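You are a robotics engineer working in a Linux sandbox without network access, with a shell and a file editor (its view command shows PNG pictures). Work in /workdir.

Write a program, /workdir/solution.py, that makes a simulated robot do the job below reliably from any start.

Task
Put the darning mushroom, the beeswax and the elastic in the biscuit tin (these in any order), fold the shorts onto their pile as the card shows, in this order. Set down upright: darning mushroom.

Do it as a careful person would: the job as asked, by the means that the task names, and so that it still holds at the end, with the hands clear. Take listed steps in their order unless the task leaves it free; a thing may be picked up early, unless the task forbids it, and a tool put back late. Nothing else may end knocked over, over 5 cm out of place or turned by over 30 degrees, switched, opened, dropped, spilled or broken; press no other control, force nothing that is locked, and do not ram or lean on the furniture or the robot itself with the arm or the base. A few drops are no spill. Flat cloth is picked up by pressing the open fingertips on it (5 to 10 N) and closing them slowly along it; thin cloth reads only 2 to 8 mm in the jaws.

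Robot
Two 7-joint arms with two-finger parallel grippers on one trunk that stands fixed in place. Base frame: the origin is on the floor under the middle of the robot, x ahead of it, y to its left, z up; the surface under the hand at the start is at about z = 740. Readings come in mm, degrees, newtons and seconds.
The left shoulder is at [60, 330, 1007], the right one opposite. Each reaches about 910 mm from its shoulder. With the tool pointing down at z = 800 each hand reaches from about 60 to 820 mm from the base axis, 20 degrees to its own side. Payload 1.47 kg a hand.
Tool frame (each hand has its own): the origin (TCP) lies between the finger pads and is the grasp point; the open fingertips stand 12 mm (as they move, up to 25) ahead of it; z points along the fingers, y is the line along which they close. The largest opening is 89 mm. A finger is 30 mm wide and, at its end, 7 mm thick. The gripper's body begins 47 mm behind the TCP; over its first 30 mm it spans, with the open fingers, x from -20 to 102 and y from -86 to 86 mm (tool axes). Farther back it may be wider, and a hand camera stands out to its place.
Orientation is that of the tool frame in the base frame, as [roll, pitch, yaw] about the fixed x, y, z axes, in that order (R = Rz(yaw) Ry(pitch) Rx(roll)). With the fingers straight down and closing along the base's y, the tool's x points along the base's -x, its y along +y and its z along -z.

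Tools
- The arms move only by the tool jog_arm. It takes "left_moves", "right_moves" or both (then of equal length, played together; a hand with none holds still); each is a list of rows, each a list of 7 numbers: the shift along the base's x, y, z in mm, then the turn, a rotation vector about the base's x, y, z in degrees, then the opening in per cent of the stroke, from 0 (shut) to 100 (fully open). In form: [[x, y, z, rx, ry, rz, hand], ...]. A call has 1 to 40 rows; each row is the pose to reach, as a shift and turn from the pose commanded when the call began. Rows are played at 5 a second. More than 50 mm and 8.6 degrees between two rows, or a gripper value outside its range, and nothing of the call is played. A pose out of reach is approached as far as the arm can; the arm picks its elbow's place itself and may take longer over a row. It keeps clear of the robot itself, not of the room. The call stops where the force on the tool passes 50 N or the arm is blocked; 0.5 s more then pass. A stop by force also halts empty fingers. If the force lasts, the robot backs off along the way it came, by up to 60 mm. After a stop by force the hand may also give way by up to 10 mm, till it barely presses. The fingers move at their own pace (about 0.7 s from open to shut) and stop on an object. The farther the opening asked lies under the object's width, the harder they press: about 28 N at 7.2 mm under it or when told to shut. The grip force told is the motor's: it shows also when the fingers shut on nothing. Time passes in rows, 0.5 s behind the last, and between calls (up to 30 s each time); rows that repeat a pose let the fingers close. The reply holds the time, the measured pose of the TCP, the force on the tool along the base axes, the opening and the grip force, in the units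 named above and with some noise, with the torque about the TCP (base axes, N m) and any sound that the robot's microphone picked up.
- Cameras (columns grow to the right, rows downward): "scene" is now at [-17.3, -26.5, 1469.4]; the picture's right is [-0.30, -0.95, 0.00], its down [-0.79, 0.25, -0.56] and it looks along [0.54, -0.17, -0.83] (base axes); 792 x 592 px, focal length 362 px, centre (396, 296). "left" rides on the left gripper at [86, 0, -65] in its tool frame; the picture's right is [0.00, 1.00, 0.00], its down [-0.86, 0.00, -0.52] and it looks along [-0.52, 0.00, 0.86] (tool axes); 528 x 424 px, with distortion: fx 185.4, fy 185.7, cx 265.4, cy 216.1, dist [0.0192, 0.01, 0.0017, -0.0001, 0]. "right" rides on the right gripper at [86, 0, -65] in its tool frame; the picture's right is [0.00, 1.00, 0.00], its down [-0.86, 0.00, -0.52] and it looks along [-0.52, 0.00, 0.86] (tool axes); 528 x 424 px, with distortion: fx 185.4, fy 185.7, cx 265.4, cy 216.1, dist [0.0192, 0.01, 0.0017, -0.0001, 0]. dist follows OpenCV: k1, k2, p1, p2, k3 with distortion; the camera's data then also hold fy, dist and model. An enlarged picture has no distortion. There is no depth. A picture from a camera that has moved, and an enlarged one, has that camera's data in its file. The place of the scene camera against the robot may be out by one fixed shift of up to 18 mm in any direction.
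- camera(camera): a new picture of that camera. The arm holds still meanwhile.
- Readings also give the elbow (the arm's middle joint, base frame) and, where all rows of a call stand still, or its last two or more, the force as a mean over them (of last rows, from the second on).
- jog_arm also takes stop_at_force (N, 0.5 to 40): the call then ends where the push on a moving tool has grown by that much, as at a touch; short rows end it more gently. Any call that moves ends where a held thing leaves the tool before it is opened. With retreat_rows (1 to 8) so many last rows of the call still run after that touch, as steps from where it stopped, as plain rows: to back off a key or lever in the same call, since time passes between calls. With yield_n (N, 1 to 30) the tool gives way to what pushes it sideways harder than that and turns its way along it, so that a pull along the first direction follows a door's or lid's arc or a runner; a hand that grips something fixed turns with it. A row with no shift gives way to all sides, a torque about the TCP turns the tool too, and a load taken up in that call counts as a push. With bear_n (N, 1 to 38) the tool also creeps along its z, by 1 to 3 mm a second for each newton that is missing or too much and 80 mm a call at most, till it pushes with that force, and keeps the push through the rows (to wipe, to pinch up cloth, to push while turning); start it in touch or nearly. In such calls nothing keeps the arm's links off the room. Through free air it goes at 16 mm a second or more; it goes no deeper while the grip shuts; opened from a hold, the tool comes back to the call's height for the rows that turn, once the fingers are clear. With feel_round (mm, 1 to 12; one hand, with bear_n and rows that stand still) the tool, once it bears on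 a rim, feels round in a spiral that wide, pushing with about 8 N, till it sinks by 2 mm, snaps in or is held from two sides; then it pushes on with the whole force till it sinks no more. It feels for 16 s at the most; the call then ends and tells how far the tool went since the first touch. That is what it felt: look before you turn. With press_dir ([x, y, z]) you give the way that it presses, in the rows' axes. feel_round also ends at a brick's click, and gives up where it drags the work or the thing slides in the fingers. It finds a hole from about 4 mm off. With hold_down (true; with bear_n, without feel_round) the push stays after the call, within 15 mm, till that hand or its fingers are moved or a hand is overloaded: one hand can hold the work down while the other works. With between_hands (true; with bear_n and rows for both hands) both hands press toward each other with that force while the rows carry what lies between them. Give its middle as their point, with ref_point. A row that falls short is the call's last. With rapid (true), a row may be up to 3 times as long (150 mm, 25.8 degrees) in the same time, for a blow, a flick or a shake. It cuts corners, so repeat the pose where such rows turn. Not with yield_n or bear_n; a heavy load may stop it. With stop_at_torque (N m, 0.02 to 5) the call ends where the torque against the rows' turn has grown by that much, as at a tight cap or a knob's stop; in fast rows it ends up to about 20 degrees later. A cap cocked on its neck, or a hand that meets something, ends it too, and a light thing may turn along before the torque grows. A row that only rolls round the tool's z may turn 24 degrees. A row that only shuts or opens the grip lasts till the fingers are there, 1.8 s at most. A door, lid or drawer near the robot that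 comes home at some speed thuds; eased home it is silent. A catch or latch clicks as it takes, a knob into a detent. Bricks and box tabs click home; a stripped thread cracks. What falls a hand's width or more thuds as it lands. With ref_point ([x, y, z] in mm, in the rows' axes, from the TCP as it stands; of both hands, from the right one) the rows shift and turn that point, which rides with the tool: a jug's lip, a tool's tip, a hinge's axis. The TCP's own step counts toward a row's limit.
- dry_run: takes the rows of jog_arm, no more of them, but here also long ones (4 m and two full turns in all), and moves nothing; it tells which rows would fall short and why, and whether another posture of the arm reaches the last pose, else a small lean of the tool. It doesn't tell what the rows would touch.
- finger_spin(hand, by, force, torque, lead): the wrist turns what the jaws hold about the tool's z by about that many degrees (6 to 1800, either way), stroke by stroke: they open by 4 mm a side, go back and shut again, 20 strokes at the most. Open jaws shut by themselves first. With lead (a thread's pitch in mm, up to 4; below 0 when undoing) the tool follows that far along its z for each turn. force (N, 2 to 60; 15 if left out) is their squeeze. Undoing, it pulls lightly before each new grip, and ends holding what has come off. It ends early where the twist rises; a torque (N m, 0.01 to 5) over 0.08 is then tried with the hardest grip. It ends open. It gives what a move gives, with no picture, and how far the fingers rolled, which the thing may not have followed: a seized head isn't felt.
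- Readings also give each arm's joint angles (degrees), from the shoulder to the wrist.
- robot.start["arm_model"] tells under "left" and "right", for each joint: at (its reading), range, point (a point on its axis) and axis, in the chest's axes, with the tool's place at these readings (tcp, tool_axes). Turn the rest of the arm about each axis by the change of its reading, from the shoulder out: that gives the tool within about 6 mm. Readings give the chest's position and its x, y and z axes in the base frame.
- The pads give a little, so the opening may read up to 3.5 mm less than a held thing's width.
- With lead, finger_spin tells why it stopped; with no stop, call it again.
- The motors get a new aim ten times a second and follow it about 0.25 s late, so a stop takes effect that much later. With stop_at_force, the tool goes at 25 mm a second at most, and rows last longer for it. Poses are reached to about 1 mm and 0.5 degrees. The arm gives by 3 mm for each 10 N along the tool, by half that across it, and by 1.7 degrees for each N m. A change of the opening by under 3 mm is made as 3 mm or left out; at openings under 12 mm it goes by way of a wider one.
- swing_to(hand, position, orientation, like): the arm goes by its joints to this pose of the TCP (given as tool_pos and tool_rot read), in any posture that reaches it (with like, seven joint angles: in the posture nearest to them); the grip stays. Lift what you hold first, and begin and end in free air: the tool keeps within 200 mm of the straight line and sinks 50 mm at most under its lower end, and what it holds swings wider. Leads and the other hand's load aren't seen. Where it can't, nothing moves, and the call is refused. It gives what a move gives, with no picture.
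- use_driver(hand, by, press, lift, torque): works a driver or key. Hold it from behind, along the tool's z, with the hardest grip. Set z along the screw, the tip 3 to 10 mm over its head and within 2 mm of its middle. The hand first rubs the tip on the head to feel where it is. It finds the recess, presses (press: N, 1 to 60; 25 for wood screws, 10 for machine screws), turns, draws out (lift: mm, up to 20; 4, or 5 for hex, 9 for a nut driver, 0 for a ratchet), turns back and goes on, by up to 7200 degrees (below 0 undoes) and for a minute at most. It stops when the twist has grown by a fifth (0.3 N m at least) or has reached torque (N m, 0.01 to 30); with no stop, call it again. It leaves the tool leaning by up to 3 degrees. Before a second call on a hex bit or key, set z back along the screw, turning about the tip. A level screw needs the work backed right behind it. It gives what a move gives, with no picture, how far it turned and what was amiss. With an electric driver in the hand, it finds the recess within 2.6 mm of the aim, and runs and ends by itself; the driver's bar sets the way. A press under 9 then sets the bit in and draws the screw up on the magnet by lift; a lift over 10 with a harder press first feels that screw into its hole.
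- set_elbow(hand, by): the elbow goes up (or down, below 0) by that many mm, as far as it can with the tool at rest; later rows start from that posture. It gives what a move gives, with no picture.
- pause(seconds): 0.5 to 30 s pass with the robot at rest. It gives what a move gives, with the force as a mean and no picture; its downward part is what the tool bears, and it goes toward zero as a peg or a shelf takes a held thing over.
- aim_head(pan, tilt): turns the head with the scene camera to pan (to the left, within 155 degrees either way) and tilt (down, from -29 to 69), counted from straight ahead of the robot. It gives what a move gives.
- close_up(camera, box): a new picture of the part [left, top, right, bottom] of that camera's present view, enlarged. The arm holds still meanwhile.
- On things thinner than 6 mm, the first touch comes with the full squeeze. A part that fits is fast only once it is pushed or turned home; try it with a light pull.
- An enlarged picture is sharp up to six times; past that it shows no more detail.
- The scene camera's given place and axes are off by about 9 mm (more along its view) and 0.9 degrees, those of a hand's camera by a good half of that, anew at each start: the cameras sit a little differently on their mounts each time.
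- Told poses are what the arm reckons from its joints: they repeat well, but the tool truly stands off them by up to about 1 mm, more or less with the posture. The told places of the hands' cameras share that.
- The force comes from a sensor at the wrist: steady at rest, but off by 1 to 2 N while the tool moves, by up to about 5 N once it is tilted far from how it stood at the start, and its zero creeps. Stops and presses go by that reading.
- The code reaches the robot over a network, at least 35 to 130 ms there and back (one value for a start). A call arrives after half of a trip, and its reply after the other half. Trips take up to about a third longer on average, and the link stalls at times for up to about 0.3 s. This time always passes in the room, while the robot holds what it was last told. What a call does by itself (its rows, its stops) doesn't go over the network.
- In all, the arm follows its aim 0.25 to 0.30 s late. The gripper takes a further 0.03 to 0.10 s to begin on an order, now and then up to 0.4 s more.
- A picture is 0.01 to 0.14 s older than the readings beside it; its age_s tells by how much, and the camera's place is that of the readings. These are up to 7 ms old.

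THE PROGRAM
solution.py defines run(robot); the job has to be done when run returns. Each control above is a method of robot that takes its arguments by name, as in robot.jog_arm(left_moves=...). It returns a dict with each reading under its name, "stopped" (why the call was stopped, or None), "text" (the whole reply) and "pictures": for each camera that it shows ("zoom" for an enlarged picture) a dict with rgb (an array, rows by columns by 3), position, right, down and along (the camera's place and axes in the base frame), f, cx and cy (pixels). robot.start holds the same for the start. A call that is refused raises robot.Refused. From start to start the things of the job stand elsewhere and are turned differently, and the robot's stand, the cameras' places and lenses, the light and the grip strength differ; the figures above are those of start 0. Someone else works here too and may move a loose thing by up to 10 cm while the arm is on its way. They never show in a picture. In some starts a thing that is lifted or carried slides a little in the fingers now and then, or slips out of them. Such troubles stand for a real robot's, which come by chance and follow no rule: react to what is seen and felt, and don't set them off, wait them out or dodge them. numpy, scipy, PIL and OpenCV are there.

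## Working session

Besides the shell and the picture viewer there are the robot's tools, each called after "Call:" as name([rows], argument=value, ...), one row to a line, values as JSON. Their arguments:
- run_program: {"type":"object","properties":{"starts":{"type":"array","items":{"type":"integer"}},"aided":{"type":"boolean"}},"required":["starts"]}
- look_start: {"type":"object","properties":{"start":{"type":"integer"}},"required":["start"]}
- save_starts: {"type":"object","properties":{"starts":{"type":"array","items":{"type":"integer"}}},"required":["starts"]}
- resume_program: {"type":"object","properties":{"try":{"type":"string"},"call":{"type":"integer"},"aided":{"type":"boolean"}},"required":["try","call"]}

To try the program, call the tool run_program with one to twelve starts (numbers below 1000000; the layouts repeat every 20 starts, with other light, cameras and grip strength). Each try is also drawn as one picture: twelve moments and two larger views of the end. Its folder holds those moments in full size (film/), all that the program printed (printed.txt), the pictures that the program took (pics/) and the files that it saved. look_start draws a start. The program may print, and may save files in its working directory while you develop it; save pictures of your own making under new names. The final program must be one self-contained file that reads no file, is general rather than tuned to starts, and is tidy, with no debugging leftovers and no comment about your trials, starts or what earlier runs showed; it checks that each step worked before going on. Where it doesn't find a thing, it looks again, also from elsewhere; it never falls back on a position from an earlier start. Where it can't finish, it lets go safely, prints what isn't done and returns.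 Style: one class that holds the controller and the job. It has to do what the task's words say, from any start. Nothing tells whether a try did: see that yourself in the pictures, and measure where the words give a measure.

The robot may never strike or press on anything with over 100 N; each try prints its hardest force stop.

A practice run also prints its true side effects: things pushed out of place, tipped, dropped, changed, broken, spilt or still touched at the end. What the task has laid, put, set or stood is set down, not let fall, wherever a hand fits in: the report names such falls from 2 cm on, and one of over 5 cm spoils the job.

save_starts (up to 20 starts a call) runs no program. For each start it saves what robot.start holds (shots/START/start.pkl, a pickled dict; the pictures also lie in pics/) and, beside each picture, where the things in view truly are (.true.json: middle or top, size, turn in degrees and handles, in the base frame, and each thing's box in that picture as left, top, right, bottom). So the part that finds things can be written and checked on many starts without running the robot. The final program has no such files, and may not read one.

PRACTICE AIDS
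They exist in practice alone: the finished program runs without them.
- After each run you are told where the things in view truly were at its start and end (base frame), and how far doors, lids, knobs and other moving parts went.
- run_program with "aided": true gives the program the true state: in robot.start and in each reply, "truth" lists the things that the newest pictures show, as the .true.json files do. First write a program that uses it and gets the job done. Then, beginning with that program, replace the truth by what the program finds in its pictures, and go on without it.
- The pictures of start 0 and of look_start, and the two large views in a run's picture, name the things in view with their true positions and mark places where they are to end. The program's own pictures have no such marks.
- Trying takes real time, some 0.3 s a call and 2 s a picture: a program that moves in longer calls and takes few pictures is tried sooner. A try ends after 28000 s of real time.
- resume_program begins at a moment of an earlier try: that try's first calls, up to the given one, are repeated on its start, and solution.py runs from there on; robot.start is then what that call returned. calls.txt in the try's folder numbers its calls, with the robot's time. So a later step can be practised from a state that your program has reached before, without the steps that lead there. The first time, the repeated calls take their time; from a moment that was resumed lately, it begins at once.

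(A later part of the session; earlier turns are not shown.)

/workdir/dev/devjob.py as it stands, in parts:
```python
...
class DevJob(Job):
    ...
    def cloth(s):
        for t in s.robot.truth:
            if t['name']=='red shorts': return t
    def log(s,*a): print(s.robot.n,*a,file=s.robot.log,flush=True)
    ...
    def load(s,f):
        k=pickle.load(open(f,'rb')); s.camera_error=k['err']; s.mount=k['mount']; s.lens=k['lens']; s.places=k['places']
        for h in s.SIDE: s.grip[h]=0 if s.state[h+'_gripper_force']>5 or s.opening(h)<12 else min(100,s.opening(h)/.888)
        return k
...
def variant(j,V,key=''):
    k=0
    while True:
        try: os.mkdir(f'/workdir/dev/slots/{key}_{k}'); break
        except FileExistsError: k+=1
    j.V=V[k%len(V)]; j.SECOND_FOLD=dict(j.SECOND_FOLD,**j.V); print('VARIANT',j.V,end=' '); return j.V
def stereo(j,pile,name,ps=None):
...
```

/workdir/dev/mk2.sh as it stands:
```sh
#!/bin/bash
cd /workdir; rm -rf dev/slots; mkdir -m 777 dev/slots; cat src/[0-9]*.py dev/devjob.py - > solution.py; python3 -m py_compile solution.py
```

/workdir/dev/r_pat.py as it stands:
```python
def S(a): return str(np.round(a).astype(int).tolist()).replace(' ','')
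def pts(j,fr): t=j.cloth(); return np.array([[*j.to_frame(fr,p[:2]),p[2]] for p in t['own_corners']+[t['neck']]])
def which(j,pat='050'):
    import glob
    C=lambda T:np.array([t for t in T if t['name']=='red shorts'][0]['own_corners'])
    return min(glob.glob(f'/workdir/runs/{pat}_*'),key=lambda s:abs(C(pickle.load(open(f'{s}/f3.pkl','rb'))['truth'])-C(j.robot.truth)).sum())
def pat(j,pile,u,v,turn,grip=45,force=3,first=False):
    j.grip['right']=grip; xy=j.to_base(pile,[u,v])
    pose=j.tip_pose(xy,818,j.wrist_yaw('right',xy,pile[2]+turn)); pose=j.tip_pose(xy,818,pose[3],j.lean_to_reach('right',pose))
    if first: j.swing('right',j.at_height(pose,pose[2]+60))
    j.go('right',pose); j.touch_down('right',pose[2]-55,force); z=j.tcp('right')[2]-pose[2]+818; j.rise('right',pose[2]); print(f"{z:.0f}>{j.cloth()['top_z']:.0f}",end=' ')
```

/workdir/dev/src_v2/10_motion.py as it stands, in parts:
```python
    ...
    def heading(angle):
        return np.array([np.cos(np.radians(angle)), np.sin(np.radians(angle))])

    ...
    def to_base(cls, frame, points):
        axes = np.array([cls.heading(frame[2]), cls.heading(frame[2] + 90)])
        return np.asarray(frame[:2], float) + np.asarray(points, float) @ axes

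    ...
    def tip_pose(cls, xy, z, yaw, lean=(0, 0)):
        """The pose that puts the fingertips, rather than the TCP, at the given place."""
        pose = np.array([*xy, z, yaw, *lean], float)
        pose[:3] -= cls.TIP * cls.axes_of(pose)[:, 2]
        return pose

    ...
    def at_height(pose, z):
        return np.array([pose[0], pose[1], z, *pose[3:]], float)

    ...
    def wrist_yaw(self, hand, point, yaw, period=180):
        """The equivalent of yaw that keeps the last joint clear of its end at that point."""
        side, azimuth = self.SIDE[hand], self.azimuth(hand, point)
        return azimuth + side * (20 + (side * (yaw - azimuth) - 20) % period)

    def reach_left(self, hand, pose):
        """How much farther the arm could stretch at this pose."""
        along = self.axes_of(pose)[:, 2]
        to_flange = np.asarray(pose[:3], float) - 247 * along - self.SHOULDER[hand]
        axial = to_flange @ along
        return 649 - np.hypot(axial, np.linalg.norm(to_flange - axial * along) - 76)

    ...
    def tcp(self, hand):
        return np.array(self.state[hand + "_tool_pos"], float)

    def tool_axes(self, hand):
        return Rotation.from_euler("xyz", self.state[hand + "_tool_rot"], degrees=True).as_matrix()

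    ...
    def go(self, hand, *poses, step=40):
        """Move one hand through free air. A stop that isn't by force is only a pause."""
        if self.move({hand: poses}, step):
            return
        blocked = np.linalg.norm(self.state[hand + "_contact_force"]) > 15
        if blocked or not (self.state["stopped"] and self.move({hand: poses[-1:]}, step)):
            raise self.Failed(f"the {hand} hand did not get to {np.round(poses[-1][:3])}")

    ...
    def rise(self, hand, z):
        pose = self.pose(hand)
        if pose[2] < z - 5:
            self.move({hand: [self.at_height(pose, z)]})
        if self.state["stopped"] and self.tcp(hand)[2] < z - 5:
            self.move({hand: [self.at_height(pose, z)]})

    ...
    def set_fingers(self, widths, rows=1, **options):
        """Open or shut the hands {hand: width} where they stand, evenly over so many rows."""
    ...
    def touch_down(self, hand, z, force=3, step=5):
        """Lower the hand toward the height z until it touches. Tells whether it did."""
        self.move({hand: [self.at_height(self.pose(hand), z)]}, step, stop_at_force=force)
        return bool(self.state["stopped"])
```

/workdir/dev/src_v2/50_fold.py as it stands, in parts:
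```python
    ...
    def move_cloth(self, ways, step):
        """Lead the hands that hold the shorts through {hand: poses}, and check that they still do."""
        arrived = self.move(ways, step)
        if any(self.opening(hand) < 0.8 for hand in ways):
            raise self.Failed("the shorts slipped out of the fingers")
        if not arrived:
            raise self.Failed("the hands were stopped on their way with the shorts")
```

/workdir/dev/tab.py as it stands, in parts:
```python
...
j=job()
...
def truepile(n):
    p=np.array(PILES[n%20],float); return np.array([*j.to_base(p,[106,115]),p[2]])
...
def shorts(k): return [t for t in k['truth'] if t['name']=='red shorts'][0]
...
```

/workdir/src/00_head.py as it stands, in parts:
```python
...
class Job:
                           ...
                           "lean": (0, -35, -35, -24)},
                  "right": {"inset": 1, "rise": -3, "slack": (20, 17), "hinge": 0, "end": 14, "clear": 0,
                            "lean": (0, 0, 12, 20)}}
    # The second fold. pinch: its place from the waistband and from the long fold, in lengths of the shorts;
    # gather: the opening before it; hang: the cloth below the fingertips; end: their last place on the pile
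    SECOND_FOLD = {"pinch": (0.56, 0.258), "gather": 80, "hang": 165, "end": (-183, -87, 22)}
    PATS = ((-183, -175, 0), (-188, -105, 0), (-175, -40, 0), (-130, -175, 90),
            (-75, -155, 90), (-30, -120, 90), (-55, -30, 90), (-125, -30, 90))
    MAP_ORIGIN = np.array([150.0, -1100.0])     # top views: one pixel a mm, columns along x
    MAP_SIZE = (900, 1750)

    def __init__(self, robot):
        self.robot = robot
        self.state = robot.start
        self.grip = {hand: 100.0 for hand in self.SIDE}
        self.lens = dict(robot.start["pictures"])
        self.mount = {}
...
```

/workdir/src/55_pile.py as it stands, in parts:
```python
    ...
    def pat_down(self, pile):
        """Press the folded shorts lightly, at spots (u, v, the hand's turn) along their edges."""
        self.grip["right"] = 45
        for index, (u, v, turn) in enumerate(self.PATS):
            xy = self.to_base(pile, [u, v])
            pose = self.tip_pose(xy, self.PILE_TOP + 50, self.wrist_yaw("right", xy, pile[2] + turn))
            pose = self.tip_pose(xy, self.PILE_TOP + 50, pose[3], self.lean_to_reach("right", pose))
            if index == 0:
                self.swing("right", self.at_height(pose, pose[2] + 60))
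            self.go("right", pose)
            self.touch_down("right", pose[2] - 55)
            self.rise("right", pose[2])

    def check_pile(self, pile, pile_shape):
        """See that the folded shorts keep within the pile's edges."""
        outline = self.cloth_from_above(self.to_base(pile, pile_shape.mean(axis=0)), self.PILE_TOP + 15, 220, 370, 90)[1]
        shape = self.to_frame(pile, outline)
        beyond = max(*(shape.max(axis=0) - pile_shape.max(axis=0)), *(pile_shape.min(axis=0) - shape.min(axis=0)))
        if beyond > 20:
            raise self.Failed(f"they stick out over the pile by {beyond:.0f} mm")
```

Call:
resume_program(try="050_start305", call=109, aided=true)

```text
start 305: the program ran to its end; ended at 259 s after 41 calls; force stops 0; side effects: none; picture: runs/052_start305/film.png
truly, at the start (base frame, mm): darning mushroom middle [507.0, 342.0, 768.0], turned -57.0 degrees; biscuit tin top [695.0, 205.0, 744.0], turned -90.0 degrees; beeswax middle [524.0, 81.0, 750.0], turned 165.0 degrees; elastic middle [502.0, 194.0, 753.0], turned 90.0 degrees; red shorts middle [659.0, -180.0, 743.0], its own corners (two of the hem, then the upper outer ends) [[478.0, 60.0, 747.0], [478.0, -420.0, 748.0], [842.0, -328.0, 748.0], [841.0, -36.0, 751.0]], the middle of its top edge [842.0, -180.0, 742.0], 100% lying open
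truly, at the end (base frame, mm): darning mushroom middle [667.0, 229.0, 772.0], turned 51.0 degrees; biscuit tin top [695.0, 205.0, 744.0], turned -90.0 degrees; beeswax middle [670.0, 173.0, 754.0], turned 180.0 degrees; elastic middle [735.0, 193.0, 756.0], turned -144.0 degrees; red shorts middle [679.0, -559.0, 782.0], its own corners (two of the hem, then the upper outer ends) [[721.0, -642.0, 772.0], [730.0, -683.0, 775.0], [789.0, -613.0, 774.0], [781.0, -602.0, 797.0]], the middle of its top edge [799.0, -471.0, 782.0], 30% lying open; folded red shorts middle [684.0, -580.0, 763.0], turned -97.0 degrees; folded red shorts middle [669.0, -583.0, 747.0], turned -99.0 degrees
813.0 783>811 784>809 788>808 782>803 784>803 786>803 784>803 786>804 [[-62,-172,772],[-49,-212,775],[2,-135,774],[-7,-125,797],[-4,7,782]]
```

Call:
resume_program(try="050_start303", call=109, aided=true)

```text
start 303: the program ran to its end; ended at 268 s after 41 calls; force stops 0; side effects: none; picture: runs/053_start303/film.png
truly, at the start (base frame, mm): darning mushroom middle [308.0, 150.0, 768.0], turned 117.0 degrees; biscuit tin top [476.0, 252.0, 744.0], turned -118.0 degrees; beeswax middle [521.0, 90.0, 750.0], turned -172.0 degrees; elastic middle [309.0, 258.0, 753.0], turned 146.0 degrees; red shorts middle [509.0, -180.0, 743.0], its own corners (two of the hem, then the upper outer ends) [[328.0, 60.0, 748.0], [328.0, -420.0, 748.0], [692.0, -328.0, 748.0], [691.0, -36.0, 752.0]], the middle of its top edge [692.0, -180.0, 742.0], 100% lying open; biscuit tin middle [476.0, 252.0, 757.0], turned -118.0 degrees; card middle [845.0, -212.0, 873.0], turned -88.0 degrees
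truly, at the end (base frame, mm): darning mushroom middle [466.0, 290.0, 772.0], turned -127.0 degrees; biscuit tin top [476.0, 252.0, 744.0], turned -118.0 degrees; beeswax middle [436.0, 239.0, 754.0], turned -118.0 degrees; elastic middle [506.0, 223.0, 756.0], turned -116.0 degrees; red shorts middle [512.0, -574.0, 781.0], its own corners (two of the hem, then the upper outer ends) [[557.0, -677.0, 772.0], [556.0, -703.0, 775.0], [616.0, -630.0, 774.0], [613.0, -631.0, 785.0]], the middle of its top edge [637.0, -489.0, 781.0], 30% lying open; folded red shorts middle [521.0, -597.0, 763.0], turned -98.0 degrees; folded red shorts middle [507.0, -598.0, 747.0], turned -100.0 degrees; biscuit tin middle [476.0, 252.0, 757.0], turned -118.0 degrees
811.0 788>809 786>804 785>802 781>800 781>800 779>800 784>801 781>800 [[-60,-190,772],[-57,-216,775],[-7,-136,774],[-10,-137,785],[-4,7,781]]
```

Call:
resume_program(try="050_start309", call=115, aided=true)

```text
start 309: the program ran to its end; ended at 280 s after 41 calls; force stops 0; side effects: none; picture: runs/054_start309/film.png
truly, at the start (base frame, mm): darning mushroom middle [548.0, 212.0, 768.0], turned 148.0 degrees; biscuit tin top [695.0, 155.0, 744.0], turned -90.0 degrees; beeswax middle [496.0, 59.0, 750.0], turned -169.0 degrees; elastic middle [500.0, 123.0, 753.0], turned -38.0 degrees; red shorts middle [659.0, -230.0, 743.0], its own corners (two of the hem, then the upper outer ends) [[478.0, 10.0, 748.0], [478.0, -470.0, 748.0], [842.0, -378.0, 748.0], [841.0, -86.0, 752.0]], the middle of its top edge [842.0, -230.0, 742.0], 100% lying open; biscuit tin middle [695.0, 155.0, 757.0], turned -90.0 degrees
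truly, at the end (base frame, mm): darning mushroom middle [716.0, 131.0, 772.0], turned -76.0 degrees; biscuit tin top [695.0, 155.0, 744.0], turned -90.0 degrees; beeswax middle [719.0, 189.0, 754.0], turned -180.0 degrees; elastic middle [653.0, 167.0, 756.0], turned 98.0 degrees; red shorts middle [678.0, -625.0, 783.0], its own corners (two of the hem, then the upper outer ends) [[743.0, -674.0, 772.0], [757.0, -716.0, 771.0], [793.0, -665.0, 775.0], [782.0, -654.0, 797.0]], the middle of its top edge [780.0, -519.0, 778.0], 29% lying open; folded red shorts middle [684.0, -640.0, 763.0], turned -86.0 degrees; folded red shorts middle [671.0, -654.0, 747.0], turned -88.0 degrees
809.0 784>808 786>807 786>807 784>804 792>804 788>803 779>804 788>803 [[-51,-154,772],[-40,-197,771],[0,-149,775],[-10,-137,797],[0,-3,778]]
```

Call:
resume_program(try="050_start317", call=109, aided=true)

```text
start 317: the program ran to its end; ended at 265 s after 42 calls; force stops 0; side effects: none; picture: runs/055_start317/film.png
truly, at the start (base frame, mm): darning mushroom middle [492.0, 324.0, 768.0], turned 0.0 degrees; biscuit tin top [545.0, 155.0, 744.0], turned -90.0 degrees; beeswax middle [368.0, 285.0, 750.0], turned 178.0 degrees; elastic middle [356.0, 171.0, 753.0], turned 140.0 degrees; red shorts middle [509.0, -230.0, 743.0], its own corners (two of the hem, then the upper outer ends) [[328.0, 10.0, 748.0], [328.0, -470.0, 748.0], [692.0, -378.0, 748.0], [691.0, -86.0, 752.0]], the middle of its top edge [692.0, -230.0, 742.0], 100% lying open; biscuit tin middle [545.0, 155.0, 757.0], turned -90.0 degrees; card middle [800.0, -105.0, 873.0], turned -89.0 degrees
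truly, at the end (base frame, mm): darning mushroom middle [514.0, 180.0, 772.0], turned 112.0 degrees; biscuit tin top [545.0, 155.0, 744.0], turned -90.0 degrees; beeswax middle [513.0, 123.0, 754.0], turned 89.0 degrees; elastic middle [583.0, 142.0, 756.0], turned -81.0 degrees; red shorts middle [470.0, -630.0, 781.0], its own corners (two of the hem, then the upper outer ends) [[577.0, -700.0, 772.0], [596.0, -691.0, 775.0], [582.0, -616.0, 774.0], [582.0, -617.0, 789.0]], the middle of its top edge [518.0, -491.0, 782.0], 31% lying open; folded red shorts middle [491.0, -645.0, 763.0], turned -61.0 degrees; folded red shorts middle [471.0, -646.0, 747.0], turned -63.0 degrees
811.0 781>806 783>805 784>805 780>802 780>802 780>802 782>802 782>802 [[-59,-205,772],[-38,-207,775],[-13,-135,774],[-14,-136,789],[-6,5,782]]
```

```bash
cd /workdir && python3 dev/hs.py 051,052,053,054,055 st0; cp view/o.png view/a.png; python3 dev/hs.py 051,052,053,054,055 st1; python3 -c "
import cv2,numpy as np
a=cv2.imread('/workdir/view/a.png');b=cv2.imread('/workdir/view/o.png');cv2.imwrite('/workdir/view/o.png',np.vstack([a[290:],b]))"
```

```text
start350 st0 pct10,50,90,99 [786. 802. 812. 822.] q 0.33
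start305 st0 pct10,50,90,99 [786. 800. 814. 822.] q 0.31
start303 st0 pct10,50,90,99 [782. 794. 810. 824.] q 0.29
start309 st0 pct10,50,90,99 [784. 794. 802. 818.] q 0.51
start317 st0 pct10,50,90,99 [782. 790. 800. 814.] q 0.43
start350 st1 pct10,50,90,99 [788. 800. 806. 822.] q 0.35
start305 st1 pct10,50,90,99 [786. 794. 804. 822.] q 0.3
start303 st1 pct10,50,90,99 [780. 790. 810. 824.] q 0.27
start309 st1 pct10,50,90,99 [784. 792. 798. 810.] q 0.5
start317 st1 pct10,50,90,99 [784. 788. 796. 814.] q 0.42
```

View /workdir/view/o.png

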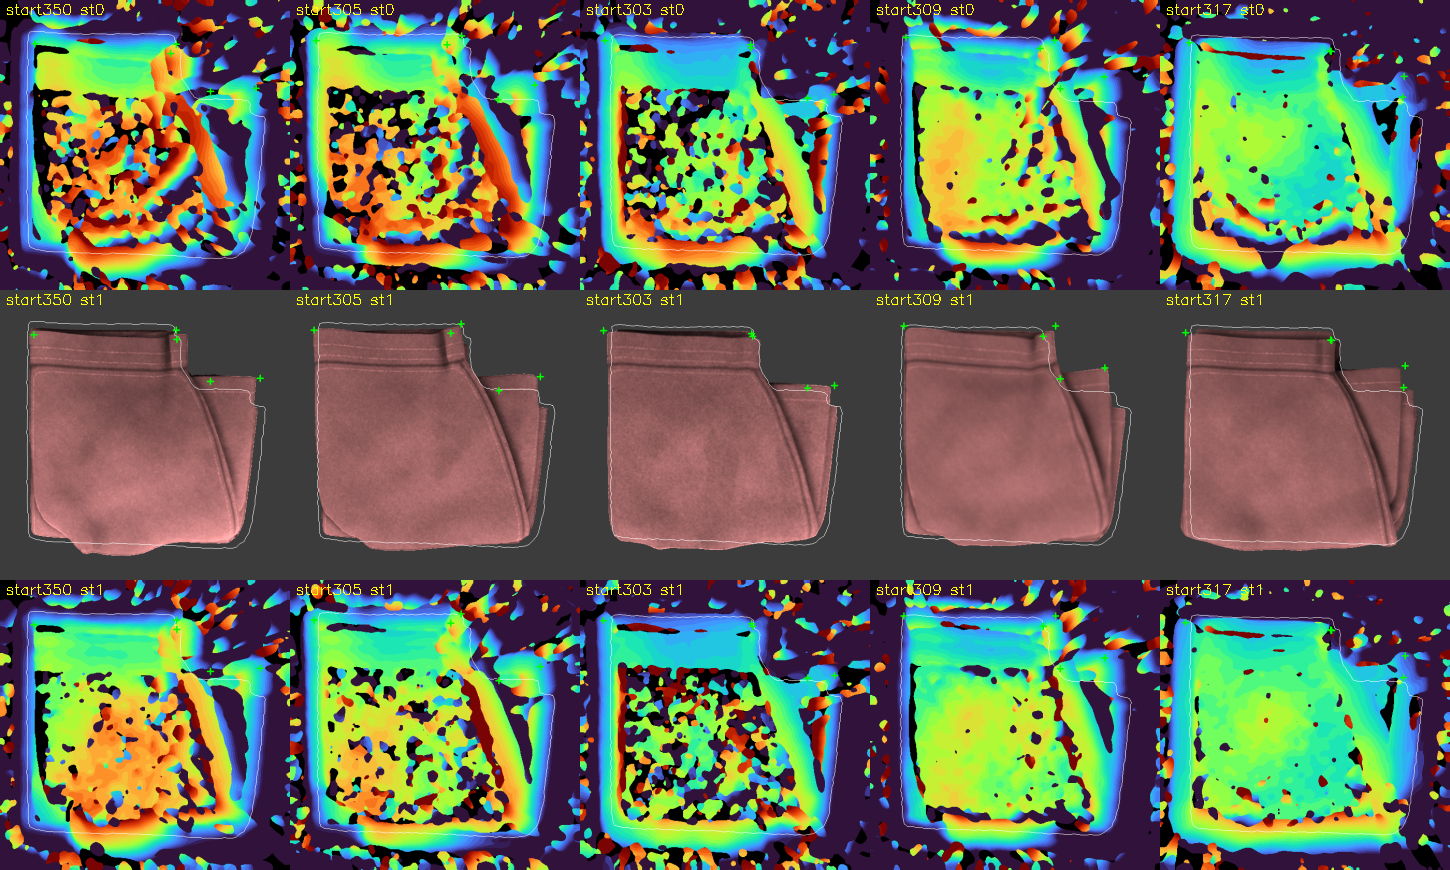

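```bash
cd /workdir && python3 - <<'E'
import pickle,glob
for d in sorted(glob.glob('/workdir/runs/050_*')):
    print(d[-3:],pickle.load(open(d+'/f1.pkl','rb'))['n']+2,end='; ')
E
cat > dev/r_l2.py <<'E'
def main(j):
    import glob
    C=lambda T:np.array([t for t in T if t['name']=='red shorts'][0]['own_corners'])
    src=min(glob.glob('/workdir/runs/050_*'),key=lambda s:abs(C(pickle.load(open(f'{s}/f1.pkl','rb'))['truth'])-C(j.robot.truth)).sum())
    k=j.load(f'{src}/f1.pkl'); V=dict(w=80,hang=165,eu=-183,ev=-87,last=22,over=60,aside=45,lean0=0,lean1=42,side0=0,side1=0,pat=1,a=3,b=0,up=45,yaw0=0,lim=42); V.update(variant(j,VARIANTS,src[-3:])); c=k['corner']; pile=k['pile']; ps=k['ps']
    turn=j.wrist_yaw('right',j.to_base(pile,[0,-100]),pile[2]-90)-pile[2]
    pinch=j.tip_pose(j.to_base(c,[-V['a'],-V['b']]),748,c[2]+turn); hang=V['hang']
    j.pinch({'right':pinch},V['w'],8,3)
    def held(u,aside,height,lean,side,yaw=0):
        xy=j.to_base(pile,[u,V['ev']-V['b']-aside])
        for forward in range(int(lean),50,2):
            pose=j.tip_pose(xy,768+height,pile[2]+turn+yaw,forward*j.heading(pile[2])+side*j.heading(pile[2]-90))
            if j.reach_left('right',pose)>=15: break
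        return pose
    fw=lambda p:p[4:]@j.heading(pile[2])
    end=V['eu']; aside=V['aside']; s0,s1=V['side0'],V['side1']
    j.move_cloth({'right':[j.at_height(pinch,768+hang+60)]},20); b=pts(j,np.array([*j.tcp('right')[:2],c[2]])); b[:,2]-=j.tcp('right')[2]-23; print('lift',S(b[[0,1,4]]),end=' ')
    over=next((u for u in range(V['over'],0,-5) if fw(held(u,aside,hang+V['up'],0,s0))<V['lim']),0)
    span=min(over-end,hang+20)
    j.move_cloth({'right':[held(over,aside,hang+V['up'],V['lean0'],s0,V['yaw0'])]},25); j.state=j.robot.pause(seconds=2)
    print('over',over,'lean',round(fw(j.pose('right'))),'hang',S(pts(j,pile)[[0,1,4]]-[over,V['ev']-V['b']-aside,768+hang+V['up']]))
    arc=[held(over-span*np.sin(np.radians(a)),aside*(1-a/90),max(hang*np.cos(np.radians(a)),V['last']),np.interp(a,[0,60],[V['lean0'],V['lean1']]),np.interp(a,[30,80],[s0,s1]),np.interp(a,[20,70],[V['yaw0'],0])) for a in range(0,91,10)]
    j.move_cloth({'right':arc+[held(end,0,V['last'],V['lean1'],s1)]},15)
    j.set_fingers({'right':25},rows=3)
    back=j.pose('right')-np.append(45*j.tool_axes('right')[:,2],np.zeros(3)); j.go('right',back,j.at_height(back,back[2]+60),step=20); j.rise('right',900); print('top0',j.cloth()['top_z'],end=' ')
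    V['pat'] and j.pat_down(pile); j.ops=j.ops[:1]+j.ops[-1:]; j.check_pile(pile,ps)
E
(cat dev/r_pat.py; echo "VARIANTS=[{'side0':20},{'side0':35}]"; cat dev/r_l2.py) | dev/mk2.sh
```

```text
301 99; 302 99; 303 99; 305 99; 306 99; 308 100; 309 105; 310 98; 316 100; 317 99; 319 118; 350 100; 
```

Call:
resume_program(try="050_start350", call=100, aided=true)

```text
start 350: the program ran to its end; ended at 247 s after 39 calls; force stops 0; side effects: none; picture: runs/056_start350/film.png
truly, at the start (base frame, mm): darning mushroom middle [455.0, 72.0, 768.0], turned 166.0 degrees; biscuit tin top [645.0, 55.0, 744.0], turned -90.0 degrees; beeswax middle [415.0, 178.0, 750.0], turned -81.0 degrees; elastic middle [482.0, -42.0, 753.0], turned -82.0 degrees; red shorts middle [609.0, -330.0, 743.0], its own corners (two of the hem, then the upper outer ends) [[428.0, -90.0, 748.0], [428.0, -570.0, 748.0], [792.0, -478.0, 748.0], [791.0, -186.0, 752.0]], the middle of its top edge [792.0, -330.0, 742.0], 100% lying open; biscuit tin middle [645.0, 55.0, 757.0], turned -90.0 degrees
truly, at the end (base frame, mm): darning mushroom middle [623.0, 79.0, 772.0], turned 129.0 degrees; biscuit tin top [645.0, 55.0, 744.0], turned -90.0 degrees; beeswax middle [613.0, 22.0, 754.0], turned -90.0 degrees; elastic middle [686.0, 42.0, 756.0], turned -135.0 degrees; red shorts middle [610.0, -708.0, 785.0], its own corners (two of the hem, then the upper outer ends) [[634.0, -725.0, 771.0], [644.0, -744.0, 772.0], [718.0, -758.0, 773.0], [714.0, -763.0, 786.0]], the middle of its top edge [729.0, -625.0, 784.0], 26% lying open; folded red shorts middle [624.0, -723.0, 763.0], turned -88.0 degrees; folded red shorts middle [610.0, -737.0, 747.0], turned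 -91.0 degrees
VARIANT {'side0': 20} lift [[-39,-91,-146],[-10,-88,-158],[32,76,-176]] over 60 lean 30 hang [[-64,-6,-153],[-56,-28,-154],[63,20,-182]]
top0 828.0 P7.9 7.7 ext [-218. -219.] [3. 2.] top 807.0 [[-97,-117,771],[-88,-136,772],[-15,-153,773],[-19,-158,786],[1,-21,784]]
```

Call:
resume_program(try="050_start350", call=100, aided=true)

```text
start 350: the program ran to its end; ended at 250 s after 39 calls; force stops 0; side effects: none; picture: runs/057_start350/film.png
truly, at the start (base frame, mm): darning mushroom middle [455.0, 72.0, 768.0], turned 166.0 degrees; biscuit tin top [645.0, 55.0, 744.0], turned -90.0 degrees; beeswax middle [415.0, 178.0, 750.0], turned -81.0 degrees; elastic middle [482.0, -42.0, 753.0], turned -82.0 degrees; red shorts middle [609.0, -330.0, 743.0], its own corners (two of the hem, then the upper outer ends) [[428.0, -90.0, 748.0], [428.0, -570.0, 748.0], [792.0, -478.0, 748.0], [791.0, -186.0, 752.0]], the middle of its top edge [792.0, -330.0, 742.0], 100% lying open; biscuit tin middle [645.0, 55.0, 757.0], turned -90.0 degrees
truly, at the end (base frame, mm): darning mushroom middle [623.0, 79.0, 772.0], turned 129.0 degrees; biscuit tin top [645.0, 55.0, 744.0], turned -90.0 degrees; beeswax middle [613.0, 22.0, 754.0], turned -90.0 degrees; elastic middle [686.0, 42.0, 756.0], turned -135.0 degrees; red shorts middle [613.0, -714.0, 784.0], its own corners (two of the hem, then the upper outer ends) [[641.0, -833.0, 772.0], [647.0, -843.0, 784.0], [707.0, -779.0, 776.0], [710.0, -761.0, 799.0]], the middle of its top edge [735.0, -637.0, 779.0], 27% lying open; folded red shorts middle [624.0, -723.0, 763.0], turned -88.0 degrees; folded red shorts middle [610.0, -737.0, 747.0], turned -91.0 degrees
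VARIANT {'side0': 35} lift [[-39,-91,-146],[-10,-87,-159],[34,75,-175]] over 60 lean 22 hang [[-33,-106,-120],[-10,-109,-129],[54,-17,-183]]
top0 835.0 P7.9 7.7 ext [-219. -238.] [8. 2.] top 823.0 [[-95,-225,772],[-89,-235,784],[-27,-174,776],[-23,-156,799],[6,-33,779]]
```

Call:
resume_program(try="050_start302", call=99, aided=true)

```text
start 302: the program ran to its end; ended at 255 s after 39 calls; force stops 0; side effects: none; picture: runs/058_start302/film.png
truly, at the start (base frame, mm): darning mushroom middle [488.0, 239.0, 768.0], turned 158.0 degrees; biscuit tin top [695.0, 105.0, 744.0], turned -90.0 degrees; beeswax middle [434.0, -74.0, 750.0], turned -160.0 degrees; elastic middle [474.0, 158.0, 753.0], turned 10.0 degrees; red shorts middle [659.0, -280.0, 743.0], its own corners (two of the hem, then the upper outer ends) [[478.0, -40.0, 748.0], [478.0, -520.0, 748.0], [842.0, -428.0, 748.0], [841.0, -136.0, 752.0]], the middle of its top edge [842.0, -280.0, 742.0], 100% lying open; biscuit tin middle [695.0, 105.0, 757.0], turned -90.0 degrees
truly, at the end (base frame, mm): darning mushroom middle [674.0, 122.0, 772.0], turned -80.0 degrees; biscuit tin top [695.0, 105.0, 744.0], turned -90.0 degrees; beeswax middle [663.0, 71.0, 754.0], turned -90.0 degrees; elastic middle [733.0, 96.0, 756.0], turned 142.0 degrees; red shorts middle [708.0, -703.0, 785.0], its own corners (two of the hem, then the upper outer ends) [[738.0, -731.0, 772.0], [738.0, -748.0, 772.0], [784.0, -799.0, 774.0], [779.0, -794.0, 798.0]], the middle of its top edge [852.0, -681.0, 787.0], 26% lying open; folded red shorts middle [727.0, -715.0, 763.0], turned -104.0 degrees; folded red shorts middle [715.0, -708.0, 747.0], turned -107.0 degrees
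VARIANT {'side0': 20} lift [[-38,-90,-146],[-6,-87,-159],[39,70,-178]] over 0 lean 44 hang [[-30,-9,-162],[-17,-40,-159],[62,23,-182]]
top0 823.0 P8.9 7.0 ext [-235. -218.] [13.  2.] top 812.0 [[-90,-127,772],[-86,-144,772],[-29,-182,774],[-35,-179,798],[8,-52,787]]
```

Call:
resume_program(try="050_start305", call=99, aided=true)

```text
start 305: the program ran to its end; ended at 245 s after 39 calls; force stops 0; side effects: none; picture: runs/059_start305/film.png
truly, at the start (base frame, mm): darning mushroom middle [507.0, 342.0, 768.0], turned -57.0 degrees; biscuit tin top [695.0, 205.0, 744.0], turned -90.0 degrees; beeswax middle [524.0, 81.0, 750.0], turned 165.0 degrees; elastic middle [502.0, 194.0, 753.0], turned 90.0 degrees; red shorts middle [659.0, -180.0, 743.0], its own corners (two of the hem, then the upper outer ends) [[478.0, 60.0, 747.0], [478.0, -420.0, 748.0], [842.0, -328.0, 748.0], [841.0, -36.0, 751.0]], the middle of its top edge [842.0, -180.0, 742.0], 100% lying open
truly, at the end (base frame, mm): darning mushroom middle [667.0, 229.0, 772.0], turned 51.0 degrees; biscuit tin top [695.0, 205.0, 744.0], turned -90.0 degrees; beeswax middle [670.0, 173.0, 754.0], turned 180.0 degrees; elastic middle [735.0, 193.0, 756.0], turned -144.0 degrees; red shorts middle [674.0, -565.0, 781.0], its own corners (two of the hem, then the upper outer ends) [[709.0, -649.0, 772.0], [725.0, -663.0, 775.0], [776.0, -629.0, 774.0], [773.0, -619.0, 797.0]], the middle of its top edge [804.0, -487.0, 781.0], 30% lying open; folded red shorts middle [684.0, -580.0, 763.0], turned -97.0 degrees; folded red shorts middle [669.0, -583.0, 747.0], turned -99.0 degrees
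VARIANT {'side0': 20} lift [[-29,-84,-149],[-3,-72,-165],[26,88,-176]] over 60 lean 34 hang [[-56,-46,-149],[-38,-49,-157],[61,31,-185]]
top0 821.0 P8.0 7.7 ext [-217. -219.] [3. 1.] top 802.0 [[-73,-180,772],[-55,-192,775],[-8,-152,774],[-13,-143,797],[3,-8,781]]
```

```bash
cd /workdir && cat > dev/hang.py <<'E'
exec(open('/workdir/dev/tab.py').read().split("if __name__")[0])
R=[]
for r in sys.argv[1].split(','):
  for d in sorted(glob.glob(f'/workdir/runs/{r}_*')):
    if not os.path.exists(d+'/f3.pkl'): continue
    n=int(d.split('start')[1]); k3=pickle.load(open(d+'/f3.pkl','rb')); pile=k3['pile']; tp=truepile(n)
    lines=open(d+'/log.txt').read().split('\n')
    idx=[i for i,l in enumerate(lines) if ' cloth ' in l]
    L=[eval(lines[i].split(' ',2)[2]) for i in idx]
    def held(u,aside,height,lean):
        xy=j.to_base(pile,[u,-84-aside])
        for forward in range(int(lean),50,2):
            pose=j.tip_pose(xy,768+height,pile[2]-90,forward*j.heading(pile[2]))
            if j.reach_left('right',pose)>=15: break
        return pose
    for over in range(60,-1,-5):
        lean=np.hypot(*held(over,45,211,0)[4:])
        if lean<42: break
    aside=32+lean*over/90
    R.append((lean,n,over,S(pts(L[-2],pile)-[over,-84-aside,768+211]),S(pts(L[-1],pile)[[0,1,4],:2]),shorts(k3)['top_z']))
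for r in sorted(R): print(round(r[0]),*r[1:])
E
python3 dev/hang.py 050
```

```text
0 317 60 [[-28,-97,-145],[7,-79,-170],[-1,-42,-172],[27,-42,-165],[33,81,-173]] [[-59,-204],[-39,-206],[-7,2]] 802.0
2 308 60 [[-30,-91,-149],[6,-85,-161],[5,-45,-175],[30,-52,-164],[43,74,-176]] [[-60,-206],[-52,-214],[-5,1]] 799.0
8 303 60 [[-47,-77,-149],[0,-98,-154],[17,-45,-173],[40,-48,-163],[40,83,-174]] [[-60,-190],[-56,-215],[-6,5]] 801.0
16 319 60 [[-46,-69,-153],[-22,-70,-164],[19,-46,-185],[57,-36,-158],[50,79,-176]] [[-67,-204],[-55,-214],[1,-5]] 803.0
16 301 60 [[-64,-56,-154],[-43,-71,-163],[29,-40,-182],[59,-35,-155],[40,79,-174]] [[-81,-169],[-55,-195],[-7,-1]] 801.0
30 306 60 [[-52,-54,-170],[-28,-68,-179],[49,-44,-168],[76,-35,-137],[49,84,-161]] [[-46,-197],[-35,-213],[-15,1]] 801.0
32 316 60 [[-53,-27,-168],[-26,-52,-171],[45,-36,-179],[73,-45,-148],[42,74,-172]] [[-55,-165],[-46,-212],[-3,-5]] 800.0
38 305 60 [[-45,-42,-165],[-26,-59,-170],[57,-37,-179],[88,-35,-145],[46,79,-172]] [[-61,-171],[-47,-206],[-5,3]] 805.0
42 309 45 [[-39,-29,-166],[-14,-50,-174],[65,-46,-173],[91,-43,-140],[44,74,-173]] [[-51,-154],[-40,-194],[-2,-8]] 803.0
42 350 55 [[-49,-14,-169],[-29,-30,-170],[50,-43,-174],[81,-36,-138],[67,62,-163]] [[-53,-173],[-50,-216],[-8,-8]] 809.0
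42 310 55 [[-55,-23,-172],[-35,-43,-183],[63,-44,-161],[84,-37,-131],[43,82,-159]] [[-44,-197],[-36,-211],[-17,10]] 802.0
48 302 0 [[-26,-19,-171],[-6,-47,-171],[56,-35,-169],[82,-39,-143],[46,68,-174]] [[-81,-121],[-61,-176],[2,-19]] 803.0
```

```bash
cd /workdir && (cat dev/r_pat.py; cat <<'E'
def main(j):
    k=j.load(which(j)+'/f3.pkl'); pile,ps=k['pile'],k['ps']; print(j.cloth()['top_z'],end=' ')
    for i,p in enumerate(j.PATS): pat(j,pile,*p,first=i==0)
    print('|',end=' ')
    for p in ((-80,-90,90),(-135,-95,90),(-165,-60,90),(-190,-75,90),(-190,-135,90),(-170,-180,90),(-110,-165,90),(-40,-120,90)): pat(j,pile,*p)
    print('|',end=' ')
    for p in ((-135,-95,90),(-190,-60,90),(-190,-110,90),(-190,-165,90),(-140,-180,90),(-90,-160,90)): pat(j,pile,*p,force=9)
    stereo(j,pile,'st1',ps); print(S(pts(j,pile)))
E
) | dev/mk2.sh
```

```text
(no output)
```

Call:
resume_program(try="050_start350", call=110, aided=true)

```text
start 350: the program ran to its end; ended at 323 s after 75 calls; force stops 0; side effects: none; picture: runs/060_start350/film.png
truly, at the start (base frame, mm): darning mushroom middle [455.0, 72.0, 768.0], turned 166.0 degrees; biscuit tin top [645.0, 55.0, 744.0], turned -90.0 degrees; beeswax middle [415.0, 178.0, 750.0], turned -81.0 degrees; elastic middle [482.0, -42.0, 753.0], turned -82.0 degrees; red shorts middle [609.0, -330.0, 743.0], its own corners (two of the hem, then the upper outer ends) [[428.0, -90.0, 748.0], [428.0, -570.0, 748.0], [792.0, -478.0, 748.0], [791.0, -186.0, 752.0]], the middle of its top edge [792.0, -330.0, 742.0], 100% lying open; biscuit tin middle [645.0, 55.0, 757.0], turned -90.0 degrees
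truly, at the end (base frame, mm): darning mushroom middle [623.0, 79.0, 772.0], turned 129.0 degrees; biscuit tin top [645.0, 55.0, 744.0], turned -90.0 degrees; beeswax middle [613.0, 22.0, 754.0], turned -90.0 degrees; elastic middle [686.0, 42.0, 756.0], turned -135.0 degrees; red shorts middle [615.0, -711.0, 783.0], its own corners (two of the hem, then the upper outer ends) [[680.0, -779.0, 772.0], [686.0, -829.0, 770.0], [730.0, -744.0, 773.0], [720.0, -748.0, 793.0]], the middle of its top edge [719.0, -609.0, 787.0], 30% lying open; folded red shorts middle [624.0, -723.0, 763.0], turned -88.0 degrees; folded red shorts middle [610.0, -737.0, 747.0], turned -91.0 degrees
813.0 784>812 787>807 790>806 784>806 789>806 786>806 783>807 781>809 | 786>809 790>809 791>806 789>804 784>804 782>804 785>805 785>805 | 785>806 784>809 783>807 780>807 782>807 785>807 [[-54,-173,772],[-50,-223,770],[-3,-140,773],[-13,-144,793],[-8,-5,787]]
```

Call:
resume_program(try="050_start305", call=109, aided=true)

```text
start 305: the program ran to its end; ended at 318 s after 75 calls; force stops 0; side effects: none; picture: runs/061_start305/film.png
truly, at the start (base frame, mm): darning mushroom middle [507.0, 342.0, 768.0], turned -57.0 degrees; biscuit tin top [695.0, 205.0, 744.0], turned -90.0 degrees; beeswax middle [524.0, 81.0, 750.0], turned 165.0 degrees; elastic middle [502.0, 194.0, 753.0], turned 90.0 degrees; red shorts middle [659.0, -180.0, 743.0], its own corners (two of the hem, then the upper outer ends) [[478.0, 60.0, 747.0], [478.0, -420.0, 748.0], [842.0, -328.0, 748.0], [841.0, -36.0, 751.0]], the middle of its top edge [842.0, -180.0, 742.0], 100% lying open
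truly, at the end (base frame, mm): darning mushroom middle [667.0, 229.0, 772.0], turned 51.0 degrees; biscuit tin top [695.0, 205.0, 744.0], turned -90.0 degrees; beeswax middle [670.0, 173.0, 754.0], turned 180.0 degrees; elastic middle [735.0, 193.0, 756.0], turned -144.0 degrees; red shorts middle [679.0, -559.0, 782.0], its own corners (two of the hem, then the upper outer ends) [[720.0, -643.0, 772.0], [730.0, -685.0, 776.0], [789.0, -614.0, 774.0], [781.0, -603.0, 798.0]], the middle of its top edge [799.0, -471.0, 782.0], 30% lying open; folded red shorts middle [684.0, -580.0, 763.0], turned -97.0 degrees; folded red shorts middle [669.0, -583.0, 747.0], turned -99.0 degrees
813.0 783>811 784>808 788>808 782>803 784>803 786>803 784>803 786>804 | 784>804 784>805 788>801 785>802 782>802 784>802 782>802 786>803 | 783>803 783>801 781>801 780>801 781>801 782>802 [[-63,-173,772],[-48,-214,776],[2,-136,774],[-7,-126,798],[-4,7,782]]
```

Call:
resume_program(try="050_start317", call=109, aided=true)

```text
start 317: the program ran to its end; ended at 344 s after 80 calls; force stops 0; side effects: none; picture: runs/062_start317/film.png
truly, at the start (base frame, mm): darning mushroom middle [492.0, 324.0, 768.0], turned 0.0 degrees; biscuit tin top [545.0, 155.0, 744.0], turned -90.0 degrees; beeswax middle [368.0, 285.0, 750.0], turned 178.0 degrees; elastic middle [356.0, 171.0, 753.0], turned 140.0 degrees; red shorts middle [509.0, -230.0, 743.0], its own corners (two of the hem, then the upper outer ends) [[328.0, 10.0, 748.0], [328.0, -470.0, 748.0], [692.0, -378.0, 748.0], [691.0, -86.0, 752.0]], the middle of its top edge [692.0, -230.0, 742.0], 100% lying open; biscuit tin middle [545.0, 155.0, 757.0], turned -90.0 degrees; card middle [800.0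, -105.0, 873.0], turned -89.0 degrees
truly, at the end (base frame, mm): darning mushroom middle [514.0, 180.0, 772.0], turned 112.0 degrees; biscuit tin top [545.0, 155.0, 744.0], turned -90.0 degrees; beeswax middle [513.0, 123.0, 754.0], turned 89.0 degrees; elastic middle [583.0, 142.0, 756.0], turned -81.0 degrees; red shorts middle [470.0, -630.0, 780.0], its own corners (two of the hem, then the upper outer ends) [[577.0, -703.0, 772.0], [596.0, -692.0, 774.0], [582.0, -616.0, 774.0], [581.0, -621.0, 787.0]], the middle of its top edge [518.0, -492.0, 783.0], 32% lying open; folded red shorts middle [491.0, -645.0, 763.0], turned -61.0 degrees; folded red shorts middle [471.0, -646.0, 747.0], turned -63.0 degrees
811.0 781>807 783>805 783>805 780>802 781>802 780>802 781>802 781>802 | 783>802 782>802 783>802 782>802 782>802 782>797 781>798 780>798 | 782>798 780>796 780>797 780>797 779>797 780>797 [[-61,-208,772],[-39,-208,774],[-13,-135,774],[-17,-139,787],[-7,4,783]]
```

Call:
resume_program(try="050_start309", call=115, aided=true)

```text
start 309: the program ran to its end; ended at 352 s after 75 calls; force stops 0; side effects: none; picture: runs/063_start309/film.png
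truly, at the start (base frame, mm): darning mushroom middle [548.0, 212.0, 768.0], turned 148.0 degrees; biscuit tin top [695.0, 155.0, 744.0], turned -90.0 degrees; beeswax middle [496.0, 59.0, 750.0], turned -169.0 degrees; elastic middle [500.0, 123.0, 753.0], turned -38.0 degrees; red shorts middle [659.0, -230.0, 743.0], its own corners (two of the hem, then the upper outer ends) [[478.0, 10.0, 748.0], [478.0, -470.0, 748.0], [842.0, -378.0, 748.0], [841.0, -86.0, 752.0]], the middle of its top edge [842.0, -230.0, 742.0], 100% lying open; biscuit tin middle [695.0, 155.0, 757.0], turned -90.0 degrees
truly, at the end (base frame, mm): darning mushroom middle [716.0, 131.0, 772.0], turned -76.0 degrees; biscuit tin top [695.0, 155.0, 744.0], turned -90.0 degrees; beeswax middle [719.0, 189.0, 754.0], turned -180.0 degrees; elastic middle [653.0, 167.0, 756.0], turned 98.0 degrees; red shorts middle [678.0, -627.0, 782.0], its own corners (two of the hem, then the upper outer ends) [[743.0, -674.0, 772.0], [757.0, -716.0, 771.0], [794.0, -667.0, 775.0], [783.0, -659.0, 797.0]], the middle of its top edge [781.0, -521.0, 778.0], 29% lying open; folded red shorts middle [684.0, -640.0, 763.0], turned -86.0 degrees; folded red shorts middle [671.0, -654.0, 747.0], turned -88.0 degrees
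809.0 784>808 786>807 786>807 784>804 790>804 788>804 779>804 787>803 | 787>803 786>803 790>800 785>801 783>801 782>801 785>801 789>801 | 784>802 783>802 782>802 780>801 782>801 787>802 [[-51,-154,772],[-40,-197,771],[1,-151,775],[-9,-143,797],[1,-5,778]]
```

```bash
cd /workdir && (cat dev/r_pat.py; cat <<'E'
def main(j):
    k=j.load(which(j)+'/f3.pkl'); pile,ps=k['pile'],k['ps']; print(j.cloth()['top_z'],end=' ')
    for i,p in enumerate(((-183,-175,0),(-188,-105,0),(-175,-40,0),(-125,-30,90),(-55,-30,90),(-30,-120,90),(-80,-155,90),(-130,-175,90),(-130,-95,90),(-170,-55,90),(-190,-110,90),(-172,-178,90))): pat(j,pile,*p,first=i==0,force=6)
    stereo(j,pile,'st1',ps); print(S(pts(j,pile)))
E
) | dev/mk2.sh
```

```text
(no output)
```

Call:
resume_program(try="050_start350", call=110, aided=true)

```text
start 350: the program ran to its end; ended at 272 s after 45 calls; force stops 0; side effects: none; picture: runs/064_start350/film.png
truly, at the start (base frame, mm): darning mushroom middle [455.0, 72.0, 768.0], turned 166.0 degrees; biscuit tin top [645.0, 55.0, 744.0], turned -90.0 degrees; beeswax middle [415.0, 178.0, 750.0], turned -81.0 degrees; elastic middle [482.0, -42.0, 753.0], turned -82.0 degrees; red shorts middle [609.0, -330.0, 743.0], its own corners (two of the hem, then the upper outer ends) [[428.0, -90.0, 748.0], [428.0, -570.0, 748.0], [792.0, -478.0, 748.0], [791.0, -186.0, 752.0]], the middle of its top edge [792.0, -330.0, 742.0], 100% lying open; biscuit tin middle [645.0, 55.0, 757.0], turned -90.0 degrees
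truly, at the end (base frame, mm): darning mushroom middle [623.0, 79.0, 772.0], turned 129.0 degrees; biscuit tin top [645.0, 55.0, 744.0], turned -90.0 degrees; beeswax middle [613.0, 22.0, 754.0], turned -90.0 degrees; elastic middle [686.0, 42.0, 756.0], turned -135.0 degrees; red shorts middle [615.0, -710.0, 783.0], its own corners (two of the hem, then the upper outer ends) [[681.0, -779.0, 772.0], [686.0, -828.0, 770.0], [729.0, -744.0, 774.0], [719.0, -745.0, 795.0]], the middle of its top edge [718.0, -608.0, 786.0], 30% lying open; folded red shorts middle [624.0, -723.0, 763.0], turned -88.0 degrees; folded red shorts middle [610.0, -737.0, 747.0], turned -91.0 degrees
813.0 781>812 785>808 786>806 780>807 779>807 785>807 787>807 783>807 786>807 787>804 783>804 782>804 [[-53,-173,772],[-50,-222,770],[-4,-140,774],[-14,-141,795],[-9,-4,786]]
```

Call:
resume_program(try="050_start305", call=109, aided=true)

```text
start 305: the program ran to its end; ended at 272 s after 45 calls; force stops 0; side effects: none; picture: runs/065_start305/film.png
truly, at the start (base frame, mm): darning mushroom middle [507.0, 342.0, 768.0], turned -57.0 degrees; biscuit tin top [695.0, 205.0, 744.0], turned -90.0 degrees; beeswax middle [524.0, 81.0, 750.0], turned 165.0 degrees; elastic middle [502.0, 194.0, 753.0], turned 90.0 degrees; red shorts middle [659.0, -180.0, 743.0], its own corners (two of the hem, then the upper outer ends) [[478.0, 60.0, 747.0], [478.0, -420.0, 748.0], [842.0, -328.0, 748.0], [841.0, -36.0, 751.0]], the middle of its top edge [842.0, -180.0, 742.0], 100% lying open
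truly, at the end (base frame, mm): darning mushroom middle [667.0, 229.0, 772.0], turned 51.0 degrees; biscuit tin top [695.0, 205.0, 744.0], turned -90.0 degrees; beeswax middle [670.0, 173.0, 754.0], turned 180.0 degrees; elastic middle [735.0, 193.0, 756.0], turned -144.0 degrees; red shorts middle [679.0, -559.0, 782.0], its own corners (two of the hem, then the upper outer ends) [[721.0, -643.0, 772.0], [729.0, -683.0, 776.0], [788.0, -613.0, 774.0], [782.0, -602.0, 797.0]], the middle of its top edge [799.0, -470.0, 781.0], 30% lying open; folded red shorts middle [684.0, -580.0, 763.0], turned -97.0 degrees; folded red shorts middle [669.0, -583.0, 747.0], turned -99.0 degrees
813.0 781>811 783>808 787>808 784>807 782>807 786>805 784>805 781>805 784>805 785>802 781>803 784>803 [[-62,-173,772],[-50,-212,776],[1,-136,774],[-6,-125,797],[-4,8,781]]
```

Call:
resume_program(try="050_start317", call=109, aided=true)

```text
start 317: the program ran to its end; ended at 284 s after 48 calls; force stops 0; side effects: none; picture: runs/066_start317/film.png
truly, at the start (base frame, mm): darning mushroom middle [492.0, 324.0, 768.0], turned 0.0 degrees; biscuit tin top [545.0, 155.0, 744.0], turned -90.0 degrees; beeswax middle [368.0, 285.0, 750.0], turned 178.0 degrees; elastic middle [356.0, 171.0, 753.0], turned 140.0 degrees; red shorts middle [509.0, -230.0, 743.0], its own corners (two of the hem, then the upper outer ends) [[328.0, 10.0, 748.0], [328.0, -470.0, 748.0], [692.0, -378.0, 748.0], [691.0, -86.0, 752.0]], the middle of its top edge [692.0, -230.0, 742.0], 100% lying open; biscuit tin middle [545.0, 155.0, 757.0], turned -90.0 degrees; card middle [800.0, -105.0, 873.0], turned -89.0 degrees
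truly, at the end (base frame, mm): darning mushroom middle [514.0, 180.0, 772.0], turned 112.0 degrees; biscuit tin top [545.0, 155.0, 744.0], turned -90.0 degrees; beeswax middle [513.0, 123.0, 754.0], turned 89.0 degrees; elastic middle [583.0, 142.0, 756.0], turned -81.0 degrees; red shorts middle [469.0, -631.0, 780.0], its own corners (two of the hem, then the upper outer ends) [[577.0, -703.0, 772.0], [595.0, -692.0, 774.0], [582.0, -616.0, 774.0], [583.0, -618.0, 789.0]], the middle of its top edge [518.0, -492.0, 782.0], 32% lying open; folded red shorts middle [491.0, -645.0, 763.0], turned -61.0 degrees; folded red shorts middle [471.0, -646.0, 747.0], turned -63.0 degrees
811.0 781>806 782>804 783>804 781>804 780>805 780>804 780>804 780>801 782>801 784>801 781>801 781>796 [[-61,-208,772],[-40,-207,774],[-13,-135,774],[-13,-137,789],[-7,4,782]]
```

Call:
resume_program(try="050_start309", call=115, aided=true)

```text
start 309: the program ran to its end; ended at 295 s after 45 calls; force stops 0; side effects: none; picture: runs/067_start309/film.png
truly, at the start (base frame, mm): darning mushroom middle [548.0, 212.0, 768.0], turned 148.0 degrees; biscuit tin top [695.0, 155.0, 744.0], turned -90.0 degrees; beeswax middle [496.0, 59.0, 750.0], turned -169.0 degrees; elastic middle [500.0, 123.0, 753.0], turned -38.0 degrees; red shorts middle [659.0, -230.0, 743.0], its own corners (two of the hem, then the upper outer ends) [[478.0, 10.0, 748.0], [478.0, -470.0, 748.0], [842.0, -378.0, 748.0], [841.0, -86.0, 752.0]], the middle of its top edge [842.0, -230.0, 742.0], 100% lying open; biscuit tin middle [695.0, 155.0, 757.0], turned -90.0 degrees
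truly, at the end (base frame, mm): darning mushroom middle [716.0, 131.0, 772.0], turned -76.0 degrees; biscuit tin top [695.0, 155.0, 744.0], turned -90.0 degrees; beeswax middle [719.0, 189.0, 754.0], turned -180.0 degrees; elastic middle [653.0, 167.0, 756.0], turned 98.0 degrees; red shorts middle [677.0, -626.0, 782.0], its own corners (two of the hem, then the upper outer ends) [[743.0, -674.0, 772.0], [757.0, -715.0, 771.0], [792.0, -664.0, 775.0], [782.0, -655.0, 797.0]], the middle of its top edge [779.0, -519.0, 778.0], 29% lying open; folded red shorts middle [684.0, -640.0, 763.0], turned -86.0 degrees; folded red shorts middle [671.0, -654.0, 747.0], turned -88.0 degrees
809.0 783>808 784>806 784>806 785>806 779>806 787>805 789>803 783>803 785>803 789>800 782>800 782>800 [[-51,-154,772],[-40,-196,771],[-1,-148,775],[-10,-138,797],[-1,-3,778]]
```

```bash
cd /workdir && python3 - <<'E'
p='src/00_head.py'; s=open(p).read()
old=s[s.index("    PATS ="):s.index("    MAP_ORIGIN")]
new='''    PATS = ((-183, -175, 0), (-188, -105, 0), (-175, -40, 0), (-125, -30, 90), (-55, -30, 90), (-30, -120, 90),
            (-80, -155, 90), (-130, -175, 90), (-130, -95, 90), (-170, -55, 90), (-190, -110, 90), (-172, -178, 90))
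'''
s=s.replace(old,new); open(p,'w').write(s)
p='src/55_pile.py'; s=open(p).read()
s=s.replace('self.touch_down("right", pose[2] - 55)','self.touch_down("right", pose[2] - 55, force=6)').replace("at spots (u, v, the hand's turn) along their edges.","at spots (u, v, the hand's turn) round their edges and in the middle."); open(p,'w').write(s)
E
(cat dev/r_pat.py; echo "VARIANTS=[{'lim':33},{'b':10},{'yaw0':25},{'side0':-12}]"; cat dev/r_l2.py) | dev/mk2.sh
```

```text
(no output)
```

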